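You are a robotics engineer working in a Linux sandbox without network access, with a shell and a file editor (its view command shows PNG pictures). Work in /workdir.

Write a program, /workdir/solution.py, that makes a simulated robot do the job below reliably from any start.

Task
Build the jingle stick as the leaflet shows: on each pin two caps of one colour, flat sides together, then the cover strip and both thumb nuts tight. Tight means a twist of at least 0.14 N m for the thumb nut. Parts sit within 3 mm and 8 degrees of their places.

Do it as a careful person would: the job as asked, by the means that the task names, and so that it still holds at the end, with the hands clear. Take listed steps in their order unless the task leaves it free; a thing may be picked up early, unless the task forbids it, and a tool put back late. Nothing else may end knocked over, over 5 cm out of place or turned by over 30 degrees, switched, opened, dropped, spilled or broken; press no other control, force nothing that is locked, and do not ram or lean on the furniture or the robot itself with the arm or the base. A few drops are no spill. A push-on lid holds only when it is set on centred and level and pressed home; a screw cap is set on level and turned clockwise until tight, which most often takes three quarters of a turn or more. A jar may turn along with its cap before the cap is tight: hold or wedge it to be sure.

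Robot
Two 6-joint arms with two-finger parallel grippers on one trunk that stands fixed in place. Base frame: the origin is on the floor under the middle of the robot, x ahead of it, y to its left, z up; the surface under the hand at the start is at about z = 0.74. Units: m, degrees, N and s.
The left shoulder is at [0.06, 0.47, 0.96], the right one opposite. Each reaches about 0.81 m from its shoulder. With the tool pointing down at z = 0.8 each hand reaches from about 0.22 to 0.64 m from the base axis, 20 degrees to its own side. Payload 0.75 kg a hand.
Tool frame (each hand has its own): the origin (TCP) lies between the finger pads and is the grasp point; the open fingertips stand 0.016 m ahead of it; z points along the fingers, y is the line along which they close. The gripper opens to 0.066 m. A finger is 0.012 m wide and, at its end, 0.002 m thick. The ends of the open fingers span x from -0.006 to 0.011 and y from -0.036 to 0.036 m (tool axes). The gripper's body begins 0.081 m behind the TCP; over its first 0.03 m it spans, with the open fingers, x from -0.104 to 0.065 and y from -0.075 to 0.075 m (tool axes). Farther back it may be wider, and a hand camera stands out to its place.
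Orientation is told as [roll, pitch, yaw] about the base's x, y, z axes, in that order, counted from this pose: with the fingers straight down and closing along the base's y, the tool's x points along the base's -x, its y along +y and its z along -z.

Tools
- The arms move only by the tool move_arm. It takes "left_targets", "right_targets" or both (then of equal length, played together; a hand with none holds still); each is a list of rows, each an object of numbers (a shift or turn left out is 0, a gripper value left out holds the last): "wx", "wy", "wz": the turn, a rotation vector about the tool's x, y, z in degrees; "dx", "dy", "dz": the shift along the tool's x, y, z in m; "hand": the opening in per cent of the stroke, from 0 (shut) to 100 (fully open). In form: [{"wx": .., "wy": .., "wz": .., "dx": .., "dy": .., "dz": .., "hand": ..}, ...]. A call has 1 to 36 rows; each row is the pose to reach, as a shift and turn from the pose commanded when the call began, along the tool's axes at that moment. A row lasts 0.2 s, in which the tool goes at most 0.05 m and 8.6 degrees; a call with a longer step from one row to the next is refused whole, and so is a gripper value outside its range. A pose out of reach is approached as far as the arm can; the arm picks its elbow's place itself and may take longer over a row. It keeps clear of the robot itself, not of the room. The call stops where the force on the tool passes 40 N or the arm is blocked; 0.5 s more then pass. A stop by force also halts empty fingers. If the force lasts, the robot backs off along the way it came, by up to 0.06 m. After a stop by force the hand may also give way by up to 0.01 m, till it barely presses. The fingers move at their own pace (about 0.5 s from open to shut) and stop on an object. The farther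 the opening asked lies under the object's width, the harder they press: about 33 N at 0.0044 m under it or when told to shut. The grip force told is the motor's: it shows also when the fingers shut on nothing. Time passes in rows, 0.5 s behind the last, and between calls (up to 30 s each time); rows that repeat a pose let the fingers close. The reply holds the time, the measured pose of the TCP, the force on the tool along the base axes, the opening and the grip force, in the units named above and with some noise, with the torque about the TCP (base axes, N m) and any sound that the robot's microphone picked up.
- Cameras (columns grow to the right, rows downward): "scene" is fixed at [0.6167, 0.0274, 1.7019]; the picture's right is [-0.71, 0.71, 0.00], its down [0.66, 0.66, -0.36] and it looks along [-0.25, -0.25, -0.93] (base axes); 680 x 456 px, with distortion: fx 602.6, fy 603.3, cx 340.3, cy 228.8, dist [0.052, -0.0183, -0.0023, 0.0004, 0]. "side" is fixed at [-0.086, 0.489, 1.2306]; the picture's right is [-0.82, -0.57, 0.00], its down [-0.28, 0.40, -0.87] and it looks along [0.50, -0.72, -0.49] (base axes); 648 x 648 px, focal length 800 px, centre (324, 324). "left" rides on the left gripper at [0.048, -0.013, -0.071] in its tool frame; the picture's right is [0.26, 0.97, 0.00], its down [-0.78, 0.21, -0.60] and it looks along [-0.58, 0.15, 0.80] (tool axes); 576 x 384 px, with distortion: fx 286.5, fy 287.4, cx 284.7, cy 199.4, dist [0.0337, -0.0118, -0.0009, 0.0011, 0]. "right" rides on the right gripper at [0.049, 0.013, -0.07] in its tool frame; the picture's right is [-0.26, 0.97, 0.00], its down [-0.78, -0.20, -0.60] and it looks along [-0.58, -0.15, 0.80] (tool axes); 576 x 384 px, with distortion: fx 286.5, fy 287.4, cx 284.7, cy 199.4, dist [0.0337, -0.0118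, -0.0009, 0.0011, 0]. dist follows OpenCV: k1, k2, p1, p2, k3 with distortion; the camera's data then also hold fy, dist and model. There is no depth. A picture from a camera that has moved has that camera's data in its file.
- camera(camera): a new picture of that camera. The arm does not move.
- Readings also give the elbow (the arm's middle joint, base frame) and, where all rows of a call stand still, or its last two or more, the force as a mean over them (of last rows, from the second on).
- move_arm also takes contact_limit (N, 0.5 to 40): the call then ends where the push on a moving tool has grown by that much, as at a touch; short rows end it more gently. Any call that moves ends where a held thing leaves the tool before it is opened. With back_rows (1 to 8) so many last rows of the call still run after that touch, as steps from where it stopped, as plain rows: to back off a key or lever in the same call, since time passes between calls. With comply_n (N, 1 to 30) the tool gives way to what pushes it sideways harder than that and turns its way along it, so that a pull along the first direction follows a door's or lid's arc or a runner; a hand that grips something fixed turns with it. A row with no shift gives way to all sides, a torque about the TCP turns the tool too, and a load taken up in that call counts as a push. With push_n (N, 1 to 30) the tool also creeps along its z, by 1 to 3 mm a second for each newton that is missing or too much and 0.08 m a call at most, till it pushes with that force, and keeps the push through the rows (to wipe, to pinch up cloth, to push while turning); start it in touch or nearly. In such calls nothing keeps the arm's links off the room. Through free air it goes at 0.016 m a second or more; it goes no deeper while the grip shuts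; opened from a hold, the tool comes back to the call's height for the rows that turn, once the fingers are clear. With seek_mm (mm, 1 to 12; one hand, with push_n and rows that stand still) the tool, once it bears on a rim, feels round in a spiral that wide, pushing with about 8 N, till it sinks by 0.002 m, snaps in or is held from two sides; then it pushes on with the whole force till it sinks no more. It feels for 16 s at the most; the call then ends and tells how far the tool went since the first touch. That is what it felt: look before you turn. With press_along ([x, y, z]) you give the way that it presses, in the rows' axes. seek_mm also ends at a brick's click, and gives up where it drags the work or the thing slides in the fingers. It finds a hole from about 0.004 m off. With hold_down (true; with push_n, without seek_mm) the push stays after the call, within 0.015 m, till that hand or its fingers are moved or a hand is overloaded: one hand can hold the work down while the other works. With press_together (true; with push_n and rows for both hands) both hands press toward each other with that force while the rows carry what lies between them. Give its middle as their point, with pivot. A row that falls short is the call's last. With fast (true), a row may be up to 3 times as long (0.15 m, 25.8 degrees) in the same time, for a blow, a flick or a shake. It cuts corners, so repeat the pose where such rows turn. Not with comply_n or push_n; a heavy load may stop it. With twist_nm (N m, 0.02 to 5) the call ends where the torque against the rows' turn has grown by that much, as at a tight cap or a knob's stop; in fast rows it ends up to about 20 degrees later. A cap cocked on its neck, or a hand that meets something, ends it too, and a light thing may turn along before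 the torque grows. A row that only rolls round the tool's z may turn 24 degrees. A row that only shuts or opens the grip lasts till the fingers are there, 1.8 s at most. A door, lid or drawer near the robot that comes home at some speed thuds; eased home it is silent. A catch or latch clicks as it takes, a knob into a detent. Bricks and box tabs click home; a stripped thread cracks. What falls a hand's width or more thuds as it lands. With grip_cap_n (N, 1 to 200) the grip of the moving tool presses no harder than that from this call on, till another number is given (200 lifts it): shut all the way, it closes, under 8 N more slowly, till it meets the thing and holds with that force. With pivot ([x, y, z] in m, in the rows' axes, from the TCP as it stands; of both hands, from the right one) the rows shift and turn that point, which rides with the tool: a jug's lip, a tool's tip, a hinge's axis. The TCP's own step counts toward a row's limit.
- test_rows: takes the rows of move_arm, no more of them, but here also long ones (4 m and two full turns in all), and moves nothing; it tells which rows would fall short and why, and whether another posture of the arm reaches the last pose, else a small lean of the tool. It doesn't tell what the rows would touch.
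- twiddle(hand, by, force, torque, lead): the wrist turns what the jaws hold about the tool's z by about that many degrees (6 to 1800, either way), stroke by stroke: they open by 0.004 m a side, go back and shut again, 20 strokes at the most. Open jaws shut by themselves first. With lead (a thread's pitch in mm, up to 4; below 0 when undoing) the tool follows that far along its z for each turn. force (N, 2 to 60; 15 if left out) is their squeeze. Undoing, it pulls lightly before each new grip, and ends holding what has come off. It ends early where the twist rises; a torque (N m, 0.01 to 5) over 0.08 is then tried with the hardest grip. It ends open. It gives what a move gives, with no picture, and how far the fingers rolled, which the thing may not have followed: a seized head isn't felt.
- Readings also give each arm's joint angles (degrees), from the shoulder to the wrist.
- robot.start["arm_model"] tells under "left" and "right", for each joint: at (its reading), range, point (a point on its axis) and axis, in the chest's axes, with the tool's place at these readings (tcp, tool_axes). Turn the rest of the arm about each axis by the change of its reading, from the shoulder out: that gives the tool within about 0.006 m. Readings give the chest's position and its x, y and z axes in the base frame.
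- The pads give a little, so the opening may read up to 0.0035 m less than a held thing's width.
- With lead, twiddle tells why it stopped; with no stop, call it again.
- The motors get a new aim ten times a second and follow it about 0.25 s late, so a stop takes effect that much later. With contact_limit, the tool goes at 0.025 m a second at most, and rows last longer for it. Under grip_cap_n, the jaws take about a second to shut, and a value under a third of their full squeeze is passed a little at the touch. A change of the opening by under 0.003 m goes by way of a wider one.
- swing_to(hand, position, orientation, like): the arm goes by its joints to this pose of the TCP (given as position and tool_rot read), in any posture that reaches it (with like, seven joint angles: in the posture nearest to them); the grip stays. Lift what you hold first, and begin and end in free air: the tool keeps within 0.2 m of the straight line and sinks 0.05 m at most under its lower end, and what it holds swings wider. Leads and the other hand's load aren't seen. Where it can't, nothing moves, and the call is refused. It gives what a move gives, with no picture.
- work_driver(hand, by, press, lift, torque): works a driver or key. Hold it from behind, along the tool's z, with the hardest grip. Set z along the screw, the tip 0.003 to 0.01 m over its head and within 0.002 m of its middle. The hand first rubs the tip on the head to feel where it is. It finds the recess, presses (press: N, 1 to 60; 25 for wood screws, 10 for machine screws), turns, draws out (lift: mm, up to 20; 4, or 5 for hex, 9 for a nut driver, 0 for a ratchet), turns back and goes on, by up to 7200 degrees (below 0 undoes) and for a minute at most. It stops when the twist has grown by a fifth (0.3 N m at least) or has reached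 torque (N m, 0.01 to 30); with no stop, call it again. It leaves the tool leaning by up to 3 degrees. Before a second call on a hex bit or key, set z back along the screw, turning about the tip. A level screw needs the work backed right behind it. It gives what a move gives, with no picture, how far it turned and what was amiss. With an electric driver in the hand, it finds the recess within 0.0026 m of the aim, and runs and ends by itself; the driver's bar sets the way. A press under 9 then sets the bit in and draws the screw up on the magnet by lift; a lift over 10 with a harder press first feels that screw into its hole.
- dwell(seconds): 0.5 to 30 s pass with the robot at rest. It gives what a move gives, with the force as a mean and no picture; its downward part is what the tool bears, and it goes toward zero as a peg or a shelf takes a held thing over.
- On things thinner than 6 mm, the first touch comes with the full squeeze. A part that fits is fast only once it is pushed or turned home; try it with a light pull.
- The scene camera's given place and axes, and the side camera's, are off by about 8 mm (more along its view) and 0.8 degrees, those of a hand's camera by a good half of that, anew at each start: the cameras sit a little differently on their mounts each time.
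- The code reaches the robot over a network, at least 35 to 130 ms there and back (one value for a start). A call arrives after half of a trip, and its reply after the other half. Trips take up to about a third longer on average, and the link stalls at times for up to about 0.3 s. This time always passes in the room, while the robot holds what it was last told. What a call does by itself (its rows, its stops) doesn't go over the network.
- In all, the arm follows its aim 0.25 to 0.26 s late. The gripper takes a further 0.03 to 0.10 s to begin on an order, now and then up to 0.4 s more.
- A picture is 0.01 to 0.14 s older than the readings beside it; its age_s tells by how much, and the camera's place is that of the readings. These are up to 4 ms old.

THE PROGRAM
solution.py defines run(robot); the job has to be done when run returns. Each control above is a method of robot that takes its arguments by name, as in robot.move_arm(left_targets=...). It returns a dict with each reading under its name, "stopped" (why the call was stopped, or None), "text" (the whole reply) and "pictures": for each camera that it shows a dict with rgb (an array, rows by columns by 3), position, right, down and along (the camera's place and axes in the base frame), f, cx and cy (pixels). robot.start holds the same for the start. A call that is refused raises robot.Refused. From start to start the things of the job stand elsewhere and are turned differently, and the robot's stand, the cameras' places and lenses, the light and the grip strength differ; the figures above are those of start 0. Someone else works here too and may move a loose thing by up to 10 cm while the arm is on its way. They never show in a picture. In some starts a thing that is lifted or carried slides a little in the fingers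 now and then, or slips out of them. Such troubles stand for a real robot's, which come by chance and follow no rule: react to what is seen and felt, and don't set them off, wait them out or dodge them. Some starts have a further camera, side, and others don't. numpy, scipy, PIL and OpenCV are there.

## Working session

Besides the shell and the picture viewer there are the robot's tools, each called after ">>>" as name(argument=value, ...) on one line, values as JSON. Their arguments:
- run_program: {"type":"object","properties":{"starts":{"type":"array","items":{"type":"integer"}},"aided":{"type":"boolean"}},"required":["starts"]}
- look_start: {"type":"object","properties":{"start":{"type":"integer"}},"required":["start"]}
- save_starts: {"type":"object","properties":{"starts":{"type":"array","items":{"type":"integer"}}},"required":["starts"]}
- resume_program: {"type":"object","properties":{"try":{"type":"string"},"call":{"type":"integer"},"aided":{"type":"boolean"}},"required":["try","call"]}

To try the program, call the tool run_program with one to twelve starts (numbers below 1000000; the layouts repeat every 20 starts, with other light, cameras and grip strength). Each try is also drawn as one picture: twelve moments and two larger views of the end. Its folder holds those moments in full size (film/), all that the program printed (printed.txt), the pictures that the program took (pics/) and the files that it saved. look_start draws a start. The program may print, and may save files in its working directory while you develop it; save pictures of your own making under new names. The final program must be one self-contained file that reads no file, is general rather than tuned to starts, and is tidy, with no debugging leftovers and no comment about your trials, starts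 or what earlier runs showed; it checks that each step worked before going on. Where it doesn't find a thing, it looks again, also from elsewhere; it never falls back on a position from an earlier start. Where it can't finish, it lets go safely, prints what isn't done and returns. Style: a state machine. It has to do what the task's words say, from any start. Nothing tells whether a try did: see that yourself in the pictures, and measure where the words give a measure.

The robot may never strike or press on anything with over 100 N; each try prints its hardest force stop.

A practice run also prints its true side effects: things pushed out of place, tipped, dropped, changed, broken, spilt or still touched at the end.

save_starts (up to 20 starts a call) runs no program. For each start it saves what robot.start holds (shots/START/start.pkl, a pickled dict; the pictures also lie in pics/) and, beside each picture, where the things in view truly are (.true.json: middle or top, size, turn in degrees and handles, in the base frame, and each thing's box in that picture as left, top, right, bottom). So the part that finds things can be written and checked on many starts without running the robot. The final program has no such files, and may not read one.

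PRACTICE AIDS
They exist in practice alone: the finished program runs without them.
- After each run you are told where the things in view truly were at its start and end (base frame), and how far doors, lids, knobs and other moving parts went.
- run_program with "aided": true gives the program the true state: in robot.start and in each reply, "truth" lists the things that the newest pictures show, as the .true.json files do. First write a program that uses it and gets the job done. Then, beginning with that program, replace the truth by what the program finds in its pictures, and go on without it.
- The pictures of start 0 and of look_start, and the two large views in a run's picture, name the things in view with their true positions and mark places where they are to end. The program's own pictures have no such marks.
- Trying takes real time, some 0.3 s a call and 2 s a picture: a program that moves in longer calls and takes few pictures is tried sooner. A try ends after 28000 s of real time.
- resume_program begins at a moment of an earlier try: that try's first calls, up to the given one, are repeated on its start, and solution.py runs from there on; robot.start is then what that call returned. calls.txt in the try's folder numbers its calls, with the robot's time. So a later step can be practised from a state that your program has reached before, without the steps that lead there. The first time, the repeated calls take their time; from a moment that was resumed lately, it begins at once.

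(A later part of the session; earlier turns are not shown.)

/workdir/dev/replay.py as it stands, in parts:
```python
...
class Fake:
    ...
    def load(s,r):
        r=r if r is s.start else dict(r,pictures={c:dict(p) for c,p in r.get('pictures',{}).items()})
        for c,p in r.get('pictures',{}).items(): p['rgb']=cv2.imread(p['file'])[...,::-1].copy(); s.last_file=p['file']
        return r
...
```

```bash
cd /workdir && cat src/30_arm.py; cat dev/tr.sh dev/pics.py dev/t5.py dev/load.py dev/build.sh dev/rec.py
```

```text
# ----------------------------------------------------------------------------------------------------------------------
# The arms
# ----------------------------------------------------------------------------------------------------------------------

class Setback(Exception):
    """A step did not work; the state machine looks again and decides how to go on."""


def overhead(_):
    """A height for the empty hand that clears everything on the table."""
    return MAT_Z + 0.11


class Arm:
    """One arm: where it truly is, and moves that allow for the friction of its joints."""

    # Spread of the calibration: joint offsets, sag under the arm's weight, shift of the base, camera mount.
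    SPREAD = np.r_[0.02, 0.015, 0.015, 0.05, 0.05, 0.05, 0, 0.02, 0.02, 0.02, 0.03, 0, [0.006] * 3,
                   [0.005] * 3, [0.005] * 3]
    # Friction: how far a moving joint trails its aim, how surely it stops, and the least step that a wrist joint makes.
    BAND = np.radians([0.33, 0.87, 0.42, 0.07, 0.09, 0.08])
    DOUBT = np.radians([0.08, 0.18, 0.25, 0.07, 0.1, 0.1])
    JUMP = np.radians([0.0, 0.0, 0.0, 0.5, 0.6, 0.5])
    LEARNING = np.array([0.3, 0.6, 0.38, 0.55, 0.32, 0.4])
    LEAST_ELBOW, WRIST_REACH = np.radians(25), 0.6

    def __init__(self, robot, side):
        self.robot, self.side = robot, side
        self.sign = 1 if side == "left" else -1
        self.chain = Chain(robot.start, side)
        picture = robot.start["pictures"][side]
        self.nominal_mount = read_pose(robot.start, side).inverse() @ camera_pose(picture)
        self.cast = mat_colour(picture["rgb"])
        self.calibration = np.zeros(len(self.SPREAD))
        self.q = self.chain.zero.copy()
        self.take(robot.start)
        self.aim = self.q.copy()
        self.bias = np.zeros(6)
        self.band = self.BAND.copy()
        self.way = np.zeros(6)

    def take(self, reply):
        """Notes the readings. The joint angles are told coarsely, so the tool's pose refines them."""
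        q, pose = np.radians(reply[self.side + "_joint angles"])[self.chain.used], read_pose(reply, self.side)
        p, R, jacobian = self.chain.many(q[None])
        weights = np.repeat([20.0, 1.5], 3)
        J, error = jacobian[0] * weights[:, None], np.r_[pose.p - p[0], turn_of(pose.R @ R[0].T)] * weights
        self.q = q + np.linalg.solve(J.T @ J + np.eye(6), J.T @ error)
        self.width = reply[self.side + "_grip_width"]
        self.squeeze = reply[self.side + "_finger_force"]
        self.force = np.array(reply[self.side + "_contact_force"], float)
        self.twist = float(reply[self.side + "_ft_torque"][2])

    # Where the hand truly is

    def true_many(self, q, calibration=None):
        c = self.calibration if calibration is None else calibration
        lever = self.chain.many(q)[2][:, 2]
        p, R, jacobian = self.chain.many(q + c[:6] + c[6:12] * lever)
        return p + c[12:15], R, jacobian

    def true_pose(self, q):
        p, R, _ = self.true_many(q[None])
        return Pose(p[0], R[0])

    @property
    def tool(self):
        return self.true_pose(self.q)

    @property
    def mount(self):
        return self.nominal_mount.nudged(self.calibration[15:])

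    def bearing(self, point):
        """The heading from the shoulder to a point."""
        return float(np.arctan2(*(point - self.chain.shoulder)[1::-1]))

    def slack(self, pose):
        """How much farther out than this the wrist could go."""
        return self.WRIST_REACH - length(pose.at([0, 0, -0.2]) - self.chain.shoulder)

    def posture(self, pose):
        """Joint angles, elbow up, that truly give the pose with room to spare; None if there are none."""
        if not 0 < self.slack(pose) < 0.4:
            return None
        bearing = self.bearing(pose.at([0, 0, -0.2]))
        guess = np.radians([0.0, 25.0, 75.0, 0.0, 80.0, 0.0])
        guess[0] = bearing * np.sign(self.chain.axes[0, 2])
        spin = wrapped(np.arctan2(-pose.R[0, 1], pose.R[1, 1]) - bearing)
        guess[5] = spin * np.sign(self.chain.axes[5, 2])
        q, reached = self.chain.joints(pose, guess, self.true_many)
        low, high = self.chain.limits.T + np.radians([[4], [-4]])
        fits = (q > low).all() and (q < high).all() and q[2] > self.LEAST_ELBOW and q[4] > np.radians(15)
        return q if reached and fits else None

    def first_reachable(self, poses, otherwise):
        return next((pose for pose in poses if self.posture(pose) is not None), otherwise)

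    # Moving

    def follow(self, path, grip=None):
        """Takes the joints through a list of angles, a row or a few for each. A joint that moves is aimed beyond its goal
        by the friction's dead band; at rest it is aimed at the band's middle, so that it does not creep on."""
        q, way, aims = self.q, np.zeros(6), [self.aim]
        for goal in path:
            moving = np.abs(goal - q) > np.radians([0.03, 0.02, 0.03, 0.06, 0.05, 0.08])
            q, way = np.where(moving, goal, q), np.where(moving, np.sign(goal - q), way)
            aims.append(q + self.bias + way * self.band)
        before = self.q
        self.play(aims + [aims[-1], q + self.bias], grip)
        slipped = np.sign(self.q - before) * (way == 0) * (np.abs(self.q - before) > np.radians(0.15))
        self.learn(way + slipped, np.clip(q - self.q - slipped * self.band, -0.025, 0.025))

    def play(self, aims, grip):
        """Aims the joints at a list of angles, the first being the present aim."""
        steps = []
        for last, aim in zip(aims, aims[1:]):
            a, b = self.chain.pose(last), self.chain.pose(aim)
            steps += list(np.linspace(last, aim, int(max(length(b.p - a.p) / 0.045, turn_between(a, b) / 0.14)) + 2)[1:])
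        for part in np.array_split(steps, (len(steps) + 35) // 36):
            start = self.chain.pose(self.aim).inverse()
            stopped = self.send([self.row(start @ self.chain.pose(aim), grip) for aim in part], part[-1])
            if stopped:
                raise Setback(stopped)

    def learn(self, way, miss):
        """Corrects the friction model by where the joints that moved came to rest."""
        reversed_ = way * self.way < 0
        self.band = np.clip(self.band + 0.06 * reversed_ * way * miss, 0.6 * self.BAND, 1.5 * self.BAND)
        self.bias += self.LEARNING * miss * np.abs(way)
        self.way = np.where(way != 0, way, self.way)

    @staticmethod
    def row(step, grip):
        row = dict(zip(("dx", "dy", "dz", "wx", "wy", "wz"), np.r_[step.p, np.degrees(turn_of(step.R))].tolist()))
        if grip is not None:
            row["hand"] = float(np.clip(100 * grip / STROKE, 0, 100))
        return row

    def send(self, rows, aim, **options):
        """Plays rows that end with the joints aimed at aim, and tells why they were stopped if they were."""
        try:
            reply = self.robot.move_arm(**{self.side + "_targets": rows}, **options)
        except self.robot.Refused as refusal:
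            raise Setback(f"a move was refused: {refusal}") from refusal
        self.take(reply)
        self.aim = self.q + self.bias if reply["stopped"] else aim
        return reply["stopped"]

    def line(self, pose, step=0.01, grip=None):
        """Goes straight to a true pose, by step metres a row."""
        start, q, path = self.tool, self.q, []
        rows = int(max(length(pose.p - start.p) / step, turn_between(start, pose) / min(12 * step, 0.11))) + 1
        for k in range(rows):
            q, reached = self.chain.joints(start.toward(pose, (k + 1) / rows), q, self.true_many)
            if not reached:
                raise Setback("a move is out of reach")
            path.append(q)
        self.follow(path, grip)

    def lift(self, height, grip=None):
        self.follow(self.riser(self.q, self.tool.p[2] + height, 0.006)[1:], grip)

    def glide(self, place, step=0.003):
        """Goes straight to a place without turning."""
        self.line(Pose(place, self.tool.R), step)

    def settle(self, pose, within, height, lean, tries=6, slant=(0.0, 0.0)):
        """Creeps up on a true pose, or on the line through it with that slant, until it is met. The big joints stop less
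        surely than the wrist's, so each step uses those that promise the smallest miss."""
        weigh = np.diag(1 / np.array([within, within, height, lean, lean, 0.005]))
        weigh[:2, 2] = -np.array(slant) / within
        for attempt in range(tries):
            p, R, jacobian = self.true_many(self.q[None])
            miss = weigh @ np.r_[pose.p - p[0], turn_of(pose.R @ R[0].T)]
            if max(length(miss[:2]), abs(miss[2]), length(miss[3:5]), abs(miss[5])) < 1 + 0.12 * attempt:
                return
            J, options = weigh @ jacobian[0], []
            for big in np.ndindex(2, 2, 2):
                step = np.linalg.lstsq(J * np.r_[big, 1, 1, 1], miss, rcond=None)[0] * np.r_[big, 1, 1, 1]
                doubt = (step != 0) * np.where(step * self.way < 0, 1.5, 1.0) * self.DOUBT
                options.append((length(J @ step - miss) ** 2 + length(J * doubt) ** 2, step))
            step = min(options, key=lambda option: option[0])[1]
            step[np.linalg.norm(J * step, axis=0) < 0.4] = 0
            run_up = np.sign(step) * self.JUMP * (np.abs(step) < self.JUMP)
            rows = int(length((jacobian[0] @ step)[:3]) / 0.004) + 1
            self.follow([self.q - run_up] * 2 * int(run_up.any()) + list(np.linspace(self.q, self.q + step, rows + 1)[1:]))

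    def thread(self, pose, within, lean, depth):
        """Passes down through a true pose more exactly than a straight move would, along the arc of the shoulder alone,
        and tells whether it got to about that depth below."""
        shoulder = self.true_many(self.q[None])[2][0, :3, 1]
        arc = shoulder / shoulder[2]
        self.settle(pose.shifted(0.0065 * arc), within, 0.003, lean, 16, arc[:2])
        for _ in range(3):
            dip = np.eye(6)[1] * (pose.p[2] - depth - self.tool.p[2]) / shoulder[2]
            self.follow(list(np.linspace(self.q, self.q + dip, 4)[1:]))
            if self.tool.p[2] < pose.p[2] - 0.65 * depth:
                return True
        return False

    def swing_path(self, start, goal):
        """A path by the joints, in steps that a row can take."""
        p, R, _ = self.chain.many(np.linspace(start, goal, 13))
        shift = np.linalg.norm(np.diff(p, axis=0), axis=1).max() * 12
        spin = max(length(turn_of(a.T @ b)) for a, b in zip(R, R[1:])) * 12
        return list(np.linspace(start, goal, int(max(shift / 0.036, spin / 0.12)) + 2)[1:])

    def at_height(self, q, z):
        """The joint angles that put the tool straight above or below where q does."""
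        pose = self.true_pose(q)
        moved, reached = self.chain.joints(pose.shifted(UP * (z - pose.p[2])), q, self.true_many)
        return moved if reached else q

    def riser(self, q, z, step=0.015):
        """The joint angles on the way straight up to the height z."""
        path, start = [q], self.true_pose(q).p[2]
        for height in np.linspace(start, z, int(np.ceil(max(z - start, 0) / step)) + 1)[1:]:
            path.append(self.at_height(path[-1], height))
        return path

    def travel(self, pose, floor, grip=None):
        """Goes to a true pose through free air; floor gives the least height for each tool pose on the way."""
        goal = self.posture(pose)
        if goal is None:
            raise Setback("a place is out of reach")
        here = self.tool
        if length((pose.p - here.p)[:2]) < 0.015 and turn_between(here, pose) < 0.15:
            return self.line(pose, 0.012, grip)
        swing = [self.q] + self.swing_path(self.q, goal)
        heights = ndimage.maximum_filter1d([floor(self.true_pose(q)) for q in swing], 3)
        heights = np.maximum(heights, np.linspace(here.p[2], pose.p[2], len(swing)))
        over = [self.at_height(q, z) for q, z in zip(swing[1:-1], heights[1:-1])]
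        self.follow(self.riser(self.q, heights[0])[1:] + over + self.riser(goal, heights[-1])[::-1], grip)

    @property
    def wrist(self):
        """The last joint's angle, counted clockwise as seen from the arm."""
        return self.q[5] * self.chain.clockwise

    def roll(self, angle, pace, **options):
        """Turns the hand clockwise about its own axis, by pace radians a row, and tells why it stopped if it did."""
        turns = np.linspace(0, np.degrees(angle), int(abs(angle) / pace) + 2)[1:]
        aim = self.aim + angle * self.chain.clockwise * np.eye(6)[5]
        return self.send([{"wz": float(degrees)} for degrees in turns], aim, **options)

    def grip(self, width):
        """Opens or shuts the fingers with the arm at rest."""
        self.send([self.row(Pose(np.zeros(3)), width)], self.aim)

    # Looking

    def look(self):
        return View(self.robot.camera(camera=self.side)["pictures"][self.side], self.cast, self)

    def look_pose(self, target, yaw, tilt, distance):
        """The tool pose from which a point shows in the free part of the picture, ahead of the fingertips."""
        R = tool_attitude(yaw, tilt)
        spot = self.mount.p + distance * unit([-0.3, 0.05 * self.sign, 1.0])
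        return Pose(target - R @ spot, R)

    def park(self):
        place = self.chain.shoulder + [0.29, 0.0, 0.0]
        place[1:] = 0.5 * self.sign, TABLE_Z + 0.27
        if length(self.tool.p - place) > 0.03:
            self.travel(Pose(place, HAND_DOWN), overhead)


#!/bin/sh
# tr.sh RUN from to [regex]
awk -v a=$2 -v b=$3 '$1>=a && $1<=b' /workdir/runs/$1/trace.txt | grep -E "${4:-.}" | sed 's/\.0000//g' | cut -c1-${W:-200}
"""usage: pics.py RUN cols scale call call ... -> v/a.png (raw pictures taken by those calls)"""
import sys; sys.path.insert(0,'/workdir/dev')
from replay import *
run,cols,s=sys.argv[1],int(sys.argv[2]),float(sys.argv[3])
f=Fake('/workdir/runs/'+run); base=eval(open(f'/workdir/runs/{run}/resume.txt').read()); base=base[1] if base else 0
ims=[]; crop=None
for c in sys.argv[4:]:
    if c.startswith('crop='): crop=list(map(int,c[5:].split(','))); continue
    i=int(c)-base-1
    while f.log[i][0]!='camera': i-=1
    p=list(f.log[i][2]['pictures'].values())[0]; im=cv2.imread(p['file'])
    im=cv2.resize(im,(576,384))
    if crop: im=im[crop[1]:crop[3],crop[0]:crop[2]]
    im=cv2.resize(im,None,fx=s,fy=s,interpolation=cv2.INTER_CUBIC if s>1 else cv2.INTER_AREA)
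    cv2.putText(im,str(i+base+1),(3,14),0,.5,(0,255,255),1); ims.append(im)
while len(ims)%cols: ims.append(ims[0]*0)
cv2.imwrite('/workdir/v/a.png',np.vstack([np.hstack(ims[i:i+cols]) for i in range(0,len(ims),cols)]))
"""re-measure paddle (and part) offline: t5.py RUN call [call..]"""
import sys,os; sys.path.insert(0,'/workdir/dev')
from load import *
run=sys.argv[1]; calls=list(map(int,sys.argv[2:]))
cps=sorted(int(x[:-4]) for x in os.listdir(f'/workdir/runs/{run}/cp')); job=job_at(run,max(c for c in cps if c<calls[0])); b=job.bench
G['note']=lambda *a:print(*a)
views=[view_at(run,c,job) for c in calls]
if job.held:
    for v in views: v.hide(job.part.hull(v.tool@job.held,0.002))
else: b.put(job.part,Pose(b.seat_pose(job.seat).p,job.part.pose.R))
import time; t=time.time()
F=b.fit_long(b.paddle,b.paddle.pose,views,0.006); print(time.time()-t,F.pose.p*1e3,(F.pose.p-b.paddle.pose.p)*1e3,F.met,F.shown,F.error*1e3,F.support(),F.weakest())
fits=[F]
if not job.held:
    b.note_fit(b.paddle,F); P=b.fit_round(job.part,b.seat_pose(job.seat).p,views); fits.append(P)
    print(b.seat_pose(job.seat).local(P.pose.p)*1e3,P.pose.R[:,2],P.met,P.shown,b.believable(job.part,P))
save(overlay(views[-1],fits))
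import sys,json; sys.path.insert(0,'/workdir/dev')
from replay import *
G=lib(); globals().update(G)
def survey(run):
    """All hand views of a run, calibrated."""
    f=Fake(run); arms={s:Arm(f,s) for s in SIDES}; views=[]
    for n,k,r in f.log:
        if n=='camera':
            if k['camera'] in SIDES:
                r=f.load(r); a=arms[k['camera']]; v=View(r['pictures'][a.side],a.cast,a); v.raw=r['pictures'][a.side]['rgb']; v.file=f.last_file; views.append(v)
        elif 'refused' not in r:
            for a in arms.values(): a.take(r)
    return f,arms,views
def zoom(view,centre,half,k,curves=(),img=None):
    c=view.pixels(np.array(centre)); h=int(half*view.scale(np.array(centre))); n=k
    s=n/(2*h+1); xs,ys=np.meshgrid((np.arange(n)+.5)/s-h-.5+c[0],(np.arange(n)+.5)/s-h-.5+c[1])
    im=cv2.remap(view.raw if img is None else img,xs.astype(np.float32),ys.astype(np.float32),cv2.INTER_CUBIC)
    for pts in curves:
        uv=(view.pixels(pts)-c+h+.5)*s-.5
        for p in uv:
            if np.abs(p).max()<1e4: cv2.circle(im,tuple(np.round(p*16).astype(int)),10,(255,0,255),-1,cv2.LINE_AA,4)
    return im
def ring(c,r,n=24):
    a=np.arange(n)*2*np.pi/n; return np.array(c)+r*np.stack([np.cos(a),np.sin(a),0*a],1)
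def sheet(ims,cols,out):
    while len(ims)%cols: ims.append(ims[0]*0)
    cv2.imwrite(out,np.vstack([np.hstack(ims[i:i+cols]) for i in range(0,len(ims),cols)])[...,::-1])
import pickle as _pk
class _U(_pk.Unpickler):
    def persistent_load(s,k): return None if k=='robot' else G[k]
G['checkpoint']=lambda *a:None
def job_at(run,call):
    return _U(open(f'/workdir/runs/{run}/cp/{call}.pkl','rb')).load()[0]
def view_at(run,call,job):
    """The view taken by call number `call` of a run."""
    f=Fake('/workdir/runs/'+run); base=eval(open(f'/workdir/runs/{run}/resume.txt').read()); base=base[1] if base else 0
    arms={a.side:a for a in job.arms}
    for n,k,r in f.log[:call-base]:
        if n!='camera' and 'refused' not in r:
            for a in job.arms: a.take(r)
    n,k,r=f.log[call-base-1]; assert n=='camera',n
    r=f.load(r); a=arms[k['camera']]; v=View(r['pictures'][a.side],a.cast,a); v.raw=r['pictures'][a.side]['rgb']; v.file=f.last_file
    return v
def overlay(view,fits=(),s=2,gain=1.0,frame=None):
    im=cv2.resize(np.clip(view.raw*gain,0,255).astype(np.uint8),None,fx=s,fy=s,interpolation=cv2.INTER_CUBIC)
    cs,_=cv2.findContours(cv2.resize((view.free>0.5).astype(np.uint8),None,fx=s,fy=s,interpolation=0),cv2.RETR_LIST,cv2.CHAIN_APPROX_NONE)
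    cv2.drawContours(im,cs,-1,(0,255,255),1)
    for F in fits:
        e=F.sightings[-1]; uv=view.pixels(((frame@F.pose) if frame else F.pose).at(e['points']))
        for p,ok,sh,m,n in zip(uv,e['found'],e['shown'],e['miss'],e['noise']):
            if sh: cv2.circle(im,tuple(np.round(((p+.5)*s-.5)*16).astype(int)),18,(0,255,0) if ok and abs(m)<2.5*n else (255,0,255),-1,cv2.LINE_AA,4)
    return im
def save(im,f='/workdir/v/a.png'): cv2.imwrite(f,im[...,::-1])
#!/bin/sh
# usage: dev/build.sh [RUN CALL [STATE] [extra.py]] -> dev build with recorder (and resume)
cd /workdir
cat src/*.py $4 dev/rec.py > solution.py
[ -n "$1" ] && sed -i "s/^_RESUME = None/_RESUME = ('$1', $2, '$3')/" solution.py
python3 -m py_compile solution.py && echo built


# ---- dev recorder
import pickle as _pickle, time as _time, traceback as _tb, os as _os, sys as _sys
_real_run = run
_RESUME = None
class _Rec:
    def __init__(s, robot):
        s._r = robot; s.start = robot.start; s.Refused = robot.Refused; s.log = []
    def __getattr__(s, name):
        def call(**k):
            try:
                r = getattr(s._r, name)(**k)
            except s.Refused as e:
                s.log.append((name, k, {'refused': str(e)})); raise
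            c = dict(r); c['pictures'] = {n: {a: b for a, b in p.items() if a != 'rgb'} for n, p in r.get('pictures', {}).items()}
            s.log.append((name, k, c))
            if r.get('stopped'): note('STOPPED', name, r['stopped'])
            return r
        return call
class _P(_pickle.Pickler):
    def persistent_id(s, o):
        if isinstance(o, type) and globals().get(o.__name__) is o and o.__module__ == Pose.__module__: return o.__name__
        if o is _REC[0]: return 'robot'
class _U(_pickle.Unpickler):
    def persistent_load(s, k): return _REC[0] if k == 'robot' else globals()[k]
def _ROOT(r):
    b = eval(open('/workdir/runs/%s/resume.txt' % r).read())
    return _ROOT(b[0]) if b else r
_REC = [None]; _BASE = [0]
def checkpoint(job, state):
    if not hasattr(_REC[0], '_r'): return
    _os.makedirs('cp', exist_ok=True)
    if any(p.views for p in job.bench.loose + [job.bench.paddle]): return
    _P(open('cp/%d.pkl' % (len(_REC[0].log) + _BASE[0]), 'wb')).dump((job, state))
def run(robot):
    rec = _REC[0] = _Rec(robot)
    try:
        if _RESUME:
            _BASE[0] = _RESUME[1]
            job, state = _U(open('/workdir/runs/%s/cp/%d.pkl' % _RESUME[:2], 'rb')).load()
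            job.setbacks = []
            for p in job.bench.loose + [job.bench.paddle]: p.__dict__.setdefault('views', [])
            job.__dict__.setdefault('turns', 0.0); job.__dict__.setdefault('errand', job.place)
            globals().get('_patch', lambda job: 0)(job)
            for a in job.arms: a.chain = Chain(_pickle.load(open('/workdir/runs/%s/log.pkl' % _ROOT(_RESUME[0]), 'rb'))[0], a.side)
            job.run(getattr(job, _RESUME[2] or state))
        else:
            _real_run(rec)
    finally:
        st = dict(robot.start); st['pictures'] = {n: {a: b for a, b in p.items() if a != 'rgb'} for n, p in st.get('pictures', {}).items()}
        _pickle.dump((st, rec.log), open('log.pkl', 'wb'))
        open('resume.txt', 'w').write(repr(_RESUME))
        open('trace.txt', 'w').write('\n'.join(_TRACE) + '\n')
_TRACE = []
def _fmt(x):
    if isinstance(x, np.ndarray): return '[' + ' '.join(_fmt(float(v)) for v in x.ravel()) + ']'
    if isinstance(x, float): return ('%.4f' if abs(x) < 1 and _fmt.fine else '%.2f' if abs(x) < 10 else '%.1f') % x if x != int(x) else '%d' % x
    return str(x)
def note(*a):
    out = []
    for x in a:
        _fmt.fine = isinstance(x, (float, np.ndarray)) and np.abs(x).max() < 0.9 and (np.ndim(x) == 0 or 0.7 < np.ravel(x)[-1] and np.size(x) == 3)
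        out.append(_fmt(x))
    n = getattr(_REC[0], 'i', None) if not hasattr(_REC[0], '_r') else len(_REC[0].log)
    _TRACE.append('%d ' % ((n or 0) + _BASE[0]) + ' '.join(out))
```

```bash
cd /workdir && sed -n 286,312p src/50_world.py; dev/tr.sh 028_start25 350 520 | head -90
```

```text
    def identify(self, part, views):
        """Finds a part in the views, apart from the others of its kind, and tells whether it did."""
        fits = []
        if part.round:
            taken = [other.pose.p for other in self.lookalikes(part)]
            if part.kind == "nut" and not self.paddle.lost:
                taken.append(self.paddle.pose.at([PIN_X["yellow"], 0.0, PADDLE_TOP]))
            places = [self.seat_pose(seat).p for seat in self.seats if part.pose and not seat.part and part.suits(seat)
                      and length(self.seat_pose(seat).p - part.pose.p) < 0.03]
            for place in [place for view in views for place in glimpses(view, part)]:
                if all(length((place - other)[:2]) > 0.016 for other in taken):
                    taken.append(place)
                    places.append(place)
            for place in places:
                chosen = showing(views, part.hull(Pose(place), 0.003), 3)
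                fits += [self.fit_round(part, place, chosen)] if chosen else []
        else:
            for view in views:
                for guess in strip_guesses(view) if part is self.strip else paddle_guesses(view):
                    chosen = showing(views, guess.at([[x, 0, 0] for x in np.linspace(-0.12, 0.12, 13)]), 2)
                    if chosen and not any(length(fit.pose.p - guess.p) < 0.01 for fit in fits):
                        fits.append(self.fit_long(part, guess, chosen, 0.012))
        best = max((fit for fit in fits if self.believable(part, fit)), key=lambda fit: sum(map(sum, fit.met)), default=None)
        if best:
            self.note_fit(part, best)
            note("found", part, part.pose.p, part.pose.R[:, 2], np.degrees(part.pose.yaw), best.support())
352 measure paddle [0.3262 -0.1131 0.7492] moved [-0.88 -1.81 0.39] 0.3630 lean 0.1621 [65 43 1 0 0 0 0 13 0 18 18 10 0 0 1] [68 43 1 0 0 0 0 13 0 18 18 10 0 0 1] [0.08 0.16]
352 measure strip [0.3270 -0.1114 0.7797] moved [0.89 1.72 0.01] -0.1705 lean 0.0740 [70 5 6 12 9 12 12] [83 7 12 12 12 12 12] [0.03 0.04]
352 seated [-1.72 0.89 0.01] 0
352 == choose strip the cover strip
352 == fetch strip the thumb nut at the head
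352 == pick nut the thumb nut at the head
352 grip right 0 0 0.1856 None
354 measure nut [0.4613 -0.5218 0.7514] moved [0.95 -2.14 -2.34] 0 lean 0.97 [42 16] [42 16] [1.37 0.32]
356 measure nut [0.4593 -0.5215 0.7548] moved [-1.94 0.36 3.41] 0 lean 1.71 [42 14] [42 16] [0.28 0.09]
358 grasp miss [-0.88 0.53 0.35] [2 -1.20 -0.60]
359 width 0.0195 19.7
361 costs 133.4 144.6
361 in hand [3.41 0.42 13.4] slid [-1.45 0.42 0.48] [0.25 0.64 -0.00] [30 7] [30 16] 0.0195 19.6
361 == place nut the thumb nut at the head
363 costs 113.7 106.3
363 in hand [3.15 0.33 13.8] slid [-0.26 -0.10 0.46] [-0.40 0.51 0.00] [30 9] [30 16] 0.0195 20.1
363 measure paddle [0.3321 -0.1129 0.7489] moved [5.90 0.18 -0.38] 2.81 lean 0.0862 [1 0 0 0 0 0 0 16 0 0 0 0 16 0] [7 0 0 0 0 0 0 16 0 0 0 0 16 0] [1.67 0.15]
365 costs 87.4 76.6
365 in hand [3.12 0.42 14.3] slid [-0.03 0.10 0.43] [0.23 -1.77 -0.00] [29 12] [30 16] 0.0195 19.9
374 thread False [-1.26 1.10 1.22] [-1.10 -1.20 4.70]
375 costs 60.0 63.2
375 in hand [2.97 0.22 14.5] slid [-0.15 -0.20 0.22] [-0.35 3.10 0.00] [30 15] [30 16] 0.0195 20.6
378 costs 86.9 98.9
378 in hand [2.80 0.20 14.6] slid [-0.17 -0.02 0.11] [0.01 1.22 0.00] [30 12] [30 16] 0.0195 19.8
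378 measure paddle [0.3334 -0.1118 0.7490] moved [1.31 1.10 0.12] 0.5398 lean 0.0701 [1 0 0 0 0 0 0 16 0 0 0 0 15 0] [7 0 0 0 0 0 0 16 0 0 0 0 16 0] [1.66 0.17]
380 costs 71.5 70.9
380 in hand [2.88 0.17 14.7] slid [0.08 -0.03 0.11] [-0.57 -0.06 0.01] [30 13] [31 16] 0.0195 19.9
388 thread False [0.12 0.05 0.49] [-1.70 -3.70 1.80]
389 costs 63.6 63.0
389 in hand [2.81 0.18 14.8] slid [-0.07 0.01 0.13] [0.11 0.22 -0.00] [30 14] [31 16] 0.0195 19.6
392 costs 83.2 90.1
392 in hand [2.70 0.17 14.8] slid [-0.11 -0.01 -0.00] [0.20 0.52 -0.00] [30 12] [30 16] 0.0195 19.7
392 measure paddle [0.3312 -0.1126 0.7484] moved [-2.11 -0.83 -0.56] -1.15 lean 0.1323 [2 0 0 0 0 0 0 15 0 0 0 0 15 0] [6 0 0 0 0 0 0 15 0 0 0 0 15 0] [1.78 0.15]
394 costs 73.8 74.2
394 in hand [2.80 0.15 14.9] slid [0.10 -0.02 0.04] [-0.62 -0.38 0.01] [30 13] [31 16] 0.0195 20.3
400 thread False [-2.99 1.42 0.54] [1.10 3 4.30]
401 costs 56.6 49.8
401 in hand [2.69 0.11 14.8] slid [-0.11 -0.04 -0.03] [0.12 3.85 -0.01] [30 15] [31 16] 0.0191 20.1
402 down miss [1.20 2.92 3.07] [0.60 2.20 4.40]
404 == check_seat nut the thumb nut at the head
407 measure paddle [0.3265 -0.1140 0.7483] moved [-4.71 -1.38 -0.13] -2.17 lean 0.0829 [59 0 0 0 0 0 0 71 12 12 12 12 0 0] [61 0 0 0 0 0 0 76 12 12 12 12 0 0] [0.13 0.12]
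407 measure nut [0.3292 -0.0009 0.7972] moved [3.25 5.09 2.14] 0 lean 26.1 [41 3] [42 16] [0.11 0.08]
407 SETBACK the nut is not where it was
407 == recover nut the thumb nut at the head
407 == choose nut the thumb nut at the head
407 == fetch nut the thumb nut at the head
407 == pick nut the thumb nut at the head
407 grip right 45 28 2.75 None
409 measure nut [0.5400 -0.0342 0.7497] moved [2.33 1.44 -3.58] 0 lean 0.4956 [42 16] [42 16] [1.35 1.05]
411 measure nut [0.5379 -0.0359 0.7528] moved [-2.08 -1.78 3.03] 0 lean 0.98 [42 15] [42 16] [0.35 0.26]
414 grasp miss [-0.57 -0.13 0.17] [1.70 1.30 -0.10]
415 width 0.0195 20.3
417 costs 60.3 63.9
417 in hand [4.36 0.11 15.3] slid [-0.18 0.11 0.38] [-0.15 -1.14 0.02] [33 13] [33 16] 0.0195 20.4
417 == place nut the thumb nut at the head
419 costs 65.1 70.5
419 in hand [4.22 0.04 15.2] slid [-0.14 -0.06 -0.02] [-0.18 0.66 0.02] [33 12] [33 16] 0.0195 19.8
419 measure paddle [0.3244 -0.1143 0.7490] moved [-2.12 -0.31 0.73] -0.3478 lean 0.0174 [0 0 0 0 0 0 0 8 0 0 0 0 9 0] [1 0 0 0 0 0 0 12 0 0 0 0 17 0] [4.03 0.28]
421 costs 80.9 83.7
421 in hand [4.57 0.14 14.9] slid [0.36 0.10 -0.38] [0.10 0.59 -0.01] [33 11] [33 16] 0.0195 19.7
429 thread False [-0.28 0.79 0.14] [0.10 -0.70 5.70]
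430 costs 144.7 55.7
430 in hand [3.85 0.11 15.0] slid [-0.72 -0.03 0.11] [1.63 -14.9 -0.62] [32 15] [32 16] 0.0195 19.7
433 costs 148.0 149.9
433 in hand [3.96 -0.03 14.6] slid [0.10 -0.14 -0.33] [-0.89 0.97 0.06] [21 15] [32 16] 0.0195 20.3
433 measure paddle [0.3277 -0.1127 0.7486] moved [3.28 1.61 -0.45] 0.7062 lean 0.1304 [1 0 0 0 0 0 0 15 0 0 0 0 10 0] [6 0 0 0 0 0 0 15 0 0 0 0 16 0] [1.60 0.20]
435 costs 70.7 69.7
435 in hand [4.07 0.07 14.5] slid [0.11 0.10 -0.12] [-0.28 -0.16 0.02] [31 14] [32 16] 0.0195 19.7
440 thread False [-1.65 1.07 2.48] [-1.80 -3.90 3.60]
441 costs 130.6 112.2
441 in hand [3.89 0.12 14.1] slid [-0.18 0.05 -0.45] [0.35 -5.32 -0.03] [28 13] [32 16] 0.0191 20
444 costs 155.9 132.1
444 in hand [4.42 0.11 13.8] slid [0.53 -0.01 -0.24] [-0.09 5.38 0.01] [21 16] [32 16] 0.0191 20
444 measure paddle [0.3267 -0.1123 0.7484] moved [-1.04 0.46 -0.17] -0.6819 lean 0.1416 [2 0 0 0 0 0 0 14 0 0 0 0 7 0] [6 0 0 0 0 0 0 14 0 0 0 0 16 0] [1.74 0.18]
446 costs 69.2 66.9
446 in hand [4.40 0.16 13.9] slid [-0.02 0.05 0.10] [-0.40 -0.87 0.02] [31 14] [32 16] 0.0191 19.9
451 thread False [-3.61 1.52 3.12] [-0.80 -1.30 4.20]
452 costs 60.2 59.4
452 in hand [4.38 0.17 14.1] slid [-0.02 0.01 0.14] [0.29 0.23 -0.02] [31 15] [32 16] 0.0191 20.1
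453 down miss [1.30 3.49 5.59] [1.30 3.40 6.70]
456 costs 160.1 149.5
456 in hand [4.52 0.11 13.8] slid [0.14 -0.06 -0.26] [0.15 1.31 -0.01] [19 16] [32 16] 0.0191 20
456 measure paddle [0.3262 -0.1120 0.7481] moved [-0.42 0.23 -0.33] -0.2597 lean 0.1963 [3 0 0 0 0 0 0 14 0 0 0 0 9 0] [5 0 0 0 0 0 0 14 0 0 0 0 16 0] [1.69 0.19]
458 costs 70.9 71.1
458 in hand [4.53 0.16 13.8] slid [0.01 0.04 0.02] [-0.12 -0.41 0.01] [31 14] [32 16] 0.0191 19.9
466 thread False [-3.98 3.76 3.29] [-2.80 -4 7]
467 costs 60.5 58.6
467 in hand [4.31 0.16 14.1] slid [-0.22 0.00 0.26] [-0.38 -1.14 0.02] [31 16] [32 16] 0.0191 20.1
468 down miss [3.00 2.69 5.45] [-0.20 -1.30 10.9]
470 == check_seat nut the thumb nut at the head
```

```bash
cd /workdir && python3 dev/pics.py 028_start25 3 0.9 363 378 392 419 433 505
```

```text
(no output)
```

View /workdir/v/a.png

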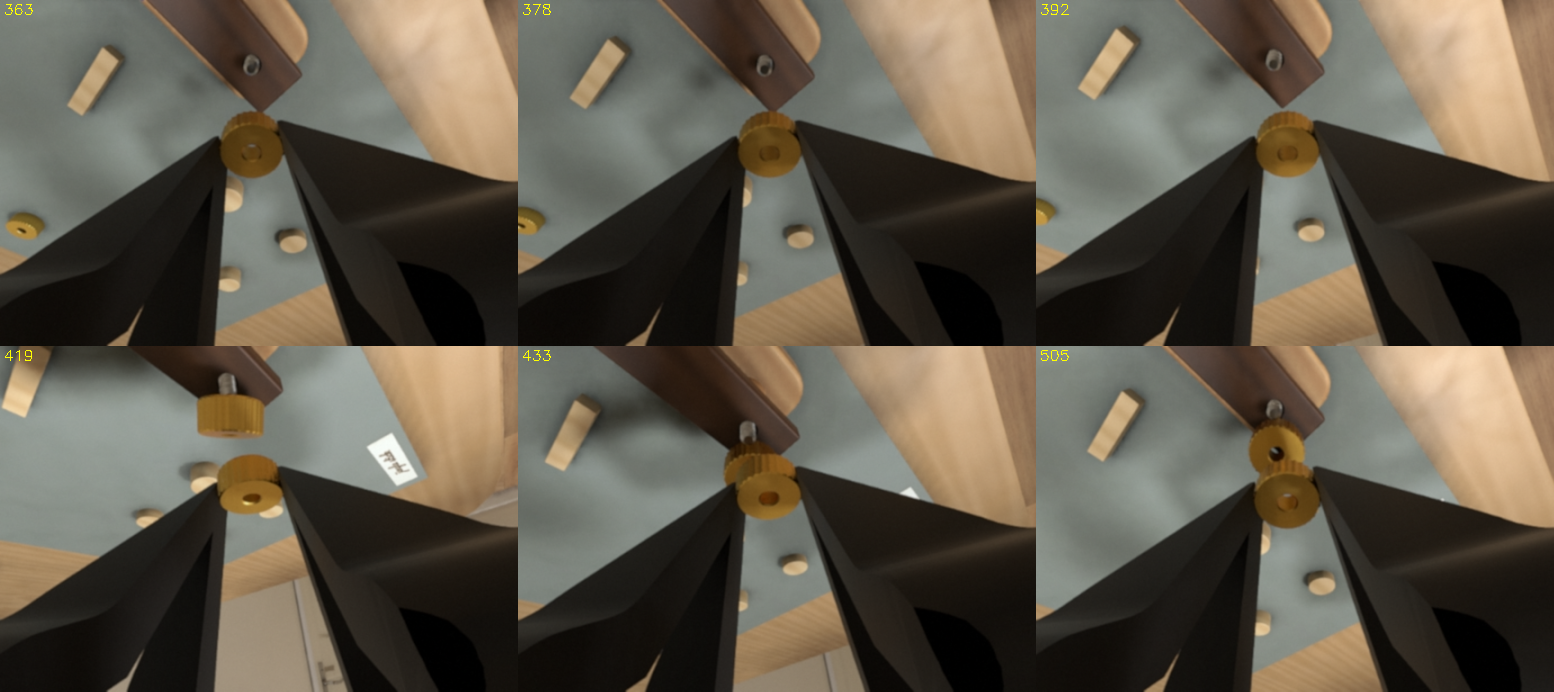

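```bash
cd /workdir && ls shots | head -3; ls shots/0 shots/0/pics; python3 -c "
import json,glob
d=json.load(open(sorted(glob.glob('shots/0/pics/*scene.true.json'))[0]))
print(type(d)); 
for t in (d if isinstance(d,list) else d.get('things',d)): print(json.dumps(t)[:330])
" | head -24; cat dev/replay.py
```

```text
0
1
10
shots/0:
pics
start.pkl

shots/0/pics:
000_left.json
000_left.png
000_left.true.json
000_right.json
000_right.png
000_right.true.json
000_scene.json
000_scene.png
000_scene.true.json
000_side.json
000_side.png
000_side.true.json
<class 'dict'>
{"name": "jingle paddle", "centre": [0.423, -0.179, 0.772], "size": [0.366, 0.042, 0.046], "yaw": 97.0, "tilt": 0, "foot_top_z": [0.749, 0.794], "box": [236, 198, 422, 345]}
{"name": "blue jingle cap", "centre": [0.349, 0.04, 0.76], "size": [0.032, 0.032, 0.006], "yaw": 90.0, "tilt": 180, "foot_top_z": [0.757, 0.763], "box": [449, 323, 470, 343]}
{"name": "blue jingle cap", "centre": [0.426, -0.475, 0.76], "size": [0.032, 0.032, 0.006], "yaw": 90.0, "tilt": 0, "foot_top_z": [0.757, 0.763], "box": [197, 146, 215, 162]}
{"name": "yellow jingle cap", "centre": [0.424, 0.11, 0.76], "size": [0.032, 0.032, 0.006], "yaw": 90.0, "tilt": 180, "foot_top_z": [0.757, 0.763], "box": [452, 390, 473, 412]}
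{"name": "yellow jingle cap", "centre": [0.351, -0.35, 0.76], "size": [0.032, 0.032, 0.006], "yaw": 90.0, "tilt": 0, "foot_top_z": [0.757, 0.763], "box": [278, 164, 297, 180]}
{"name": "green jingle cap", "centre": [0.351, -0.415, 0.76], "size": [0.032, 0.032, 0.006], "yaw": 90.0, "tilt": 180, "foot_top_z": [0.757, 0.763], "box": [253, 142, 271, 158]}
{"name": "green jingle cap", "centre": [0.349, 0.11, 0.76], "size": [0.032, 0.032, 0.006], "yaw": 90.0, "tilt": 0, "foot_top_z": [0.757, 0.763], "box": [485, 354, 506, 375]}
{"name": "red jingle cap", "centre": [0.351, -0.48, 0.76], "size": [0.032, 0.032, 0.006], "yaw": 90.0, "tilt": 180, "foot_top_z": [0.757, 0.763], "box": [227, 119, 246, 134]}
{"name": "red jingle cap", "centre": [0.424, 0.04, 0.76], "size": [0.032, 0.032, 0.006], "yaw": 90.0, "tilt": 0, "foot_top_z": [0.757, 0.763], "box": [418, 356, 439, 378]}
{"name": "cover strip", "centre": [0.345, -0.145, 0.76], "size": [0.248, 0.022, 0.007], "yaw": -90.0, "tilt": 0, "foot_top_z": [0.757, 0.764], "box": [318, 197, 437, 308]}
{"name": "thumb nut", "centre": [0.301, 0.194, 0.75], "size": [0.021, 0.02, 0.01], "yaw": 177.0, "tilt": 90, "foot_top_z": [0.74, 0.76], "box": [549, 377, 564, 391]}
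{"name": "thumb nut", "centre": [0.279, -0.475, 0.754], "size": [0.021, 0.02, 0.01], "yaw": 6.0, "tilt": 0, "foot_top_z": [0.749, 0.758], "box": [263, 99, 275, 111]}
{"name": "jingle stick project board", "centre": [0.39, -0.175, 0.751], "size": [0.72, 0.3, 0.022], "yaw": -90.0, "tilt": 0, "foot_top_z": [0.74, 0.762], "box": [133, 73, 577, 460]}
import pickle,glob,os,sys
import numpy as np, cv2
np.set_printoptions(precision=2,suppress=True,linewidth=200)
class End(BaseException): pass
class Fake:
    class Refused(Exception): pass
    def __init__(s,run):
        s.run=run; s.start,s.log=pickle.load(open(run+'/log.pkl','rb')); s.i=0
        s.files={}
        for f in sorted(glob.glob(run+'/pics/*.png'),key=lambda f:int(os.path.basename(f).split('_')[0])):
            n,c=os.path.basename(f)[:-4].split('_'); s.files.setdefault(c,[]).append(f)
        cnt={c:0 for c in s.files}
        for r in [s.start]+[l[2] for l in s.log]:
            for c,p in r.get('pictures',{}).items():
                p['file']=s.files[c][cnt[c]] if cnt[c]<len(s.files[c]) else None; cnt[c]+=1
        s.load(s.start)
    def load(s,r):
        r=r if r is s.start else dict(r,pictures={c:dict(p) for c,p in r.get('pictures',{}).items()})
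        for c,p in r.get('pictures',{}).items(): p['rgb']=cv2.imread(p['file'])[...,::-1].copy(); s.last_file=p['file']
        return r
    def __getattr__(s,name):
        def call(**k):
            if s.i>=len(s.log): raise End('log ends')
            n,kk,r=s.log[s.i]
            if n!=name or kk.get('camera')!=k.get('camera') or [a for a in kk if 'targets' in a]!=[a for a in k if 'targets' in a]: raise End(f'diverges at {s.i}: logged {n} {list(kk)} now {name} {list(k)}')
            s.i+=1
            if 'refused' in r: raise s.Refused(r['refused'])
            return s.load(r)
        return call
def lib(upto='9'):
    g={'note':lambda *a:None}
    src=''.join(open(f).read() for f in sorted(glob.glob('/workdir/src/*.py')) if os.path.basename(f)[0]<=upto)
    open('/tmp/lib.py','w').write(src); exec(compile(src,'/tmp/lib.py','exec'),g); return g
```

```bash
cd /workdir && for s in 24 26 27 29 31; do echo "== $s"; grep -E "thread|SETBACK" runs/028_start$s/trace.txt | cut -c1-90 | awk '{printf "%s | ", $0} NR%2==0{print ""}'; echo; done
```

```text
== 24
94 thread True [0.70 -0.75 -5.26] [0.20 -0.40 -0.20] | 140 thread True [-2.19 -1.94 -7.53] [1.50 -0.20 -0.70] | 
165 thread True [-1.13 -1.54 -5.58] [-1.60 2 1] | 193 thread True [0.45 -1.13 -9.28] [3.50 5.80 -0.10] | 
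219 thread True [1.12 -0.52 -5.65] [-6.50 -4.30 0.10] | 235 SETBACK the fingers did not close on the yellow cap | 
257 thread False [2.78 0.25 -0.41] [-8.40 -8.40 0.40] | 264 thread True [1.35 -1.54 -6.63] [-3.20 -3.70 -1.20] | 
288 thread True [0.11 -1.10 -5.85] [-0.10 0.30 -0.40] | 316 thread True [1.51 -0.20 -5.52] [1.30 -0.50 -1.10] | 
345 thread True [1.75 -2.61 -8.40] [-1.80 -2.10 -0.70] | 352 SETBACK the strip is not where it was | 
396 thread True [-0.96 0.02 -3.48] [1 -1.20 0.10] | 423 thread True [1.49 -0.72 -2.74] [-0.50 -1.40 -0.80] | 

== 26
87 thread True [-0.93 -2.09 -6.55] [-3.70 3 -0.80] | 132 thread True [-0.01 -1.37 -5.38] [1 -0.30 0.20] | 
154 thread True [-0.59 0.03 -4.75] [-5.20 3.50 -0.60] | 181 thread True [1.34 -1.70 -7.02] [-3.60 -3.60 0] | 
211 thread True [2.33 -1.98 -7.74] [-2.40 -2.80 0.70] | 257 thread True [-0.39 -0.61 -6.43] [4.30 -3.20 -0.20] | 
281 thread True [1.63 -1.54 -6.71] [-3 -3.70 0.60] | 307 thread True [0.52 -1.84 -4.82] [-0.60 -0.20 0.70] | 
334 thread False [-0.74 1.57 -0.25] [-5.10 -5.70 6.80] | 344 thread True [2.07 -2.61 -10.1] [-6.90 -5.80 -0.10] | 
354 SETBACK the nut is not where it was | 397 thread True [-1.01 -2.36 -2.73] [-4.20 3.90 -0.80] | 
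426 thread True [-0.02 0.66 -2.16] [1.20 0.10 -0.50] | 
== 27
90 thread True [-0.50 -0.61 -7.05] [1.90 -4.80 -0.20] | 116 thread True [1.09 -0.51 -6.06] [-0.80 -2.10 -0.10] | 
143 thread True [-2.30 -1.51 -7.26] [-0.40 0.60 -0.10] | 169 thread True [1.33 -1.06 -5.75] [-1.40 -0.10 -0.80] | 
196 thread True [1.08 -1.31 -5.37] [0.80 0.70 -0.60] | 222 thread True [1.70 -1.11 -6.85] [0.20 -0.50 -0.20] | 
263 thread True [1.89 -0.71 -5.68] [-0.60 -1.70 -0.10] | 289 thread True [1.34 -1.04 -5.62] [-2.90 -0.80 -0.50] | 
315 thread False [-1.20 1.30 -0.28] [-0.80 -2.20 19.9] | 327 thread True [3.76 -2.35 -13.3] [-0.90 -1.20 4.90] | 
358 thread False [0.84 -0.66 -1.36] [-1.40 -2.40 0.80] | 386 thread True [0.22 -1.69 -2.87] [1.60 0 -3.90] | 

== 29
72 thread False [1.45 0.93 -1.95] [-5 3.70 6.80] | 80 thread True [-1.21 -1.54 -7.88] [0.90 -0.40 -1.20] | 
128 thread True [-0.15 -1.14 -4.89] [-0.60 0.50 1] | 153 thread True [-1.70 -0.77 -6.30] [1.50 -1.50 0.50] | 
182 thread True [2.43 -1.02 -8.60] [1.50 1.20 -1.20] | 197 SETBACK the fingers did not close on the red cap | 
218 thread True [1.34 -2.12 -6.46] [-5.90 -6.30 -0.50] | 243 thread True [1.96 -1.82 -7.58] [-2.10 -3.40 0.20] | 
269 thread False [1.60 1.58 -0.08] [0.60 0 5] | 277 thread True [-1.77 -0.88 -5.95] [-0.10 0 0.50] | 
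304 thread False [2.43 1.00 -0.35] [-1.40 0 5.60] | 312 thread True [-3.22 -3.09 -9.35] [-1.30 1.20 -0.10] | 
344 thread False [2.23 1.93 0.64] [-0.80 0.70 10.8] | 355 thread False [1.78 0.97 1.70] [1 0.60 11.6] | 
367 thread False [1.40 0.75 0.85] [-6.20 6.90 8.50] | 377 thread True [-1.61 -0.77 -6.74] [0 1.80 -0.50] | 
405 thread False [2.58 2.48 -0.24] [-0.40 0.90 3.60] | 436 thread True [1.76 -1.37 -2.62] [-1.80 -1.40 -0.40] | 
654 SETBACK the paddle is not where it was | 
== 31
89 thread True [-3.55 -1.40 -8.35] [-3.40 8.20 -1.20] | 119 thread True [1.58 -1.60 -6.23] [-2.80 -0.90 -1.40] | 
138 SETBACK the yellow cap is not in the hand as it was | 186 SETBACK the fingers did not close on the yellow cap | 
202 SETBACK the fingers did not close on the yellow cap | 219 SETBACK a place is out of reach | 
270 SETBACK the fingers did not close on the yellow cap | 282 SETBACK the fingers did not close on the yellow cap | 
```

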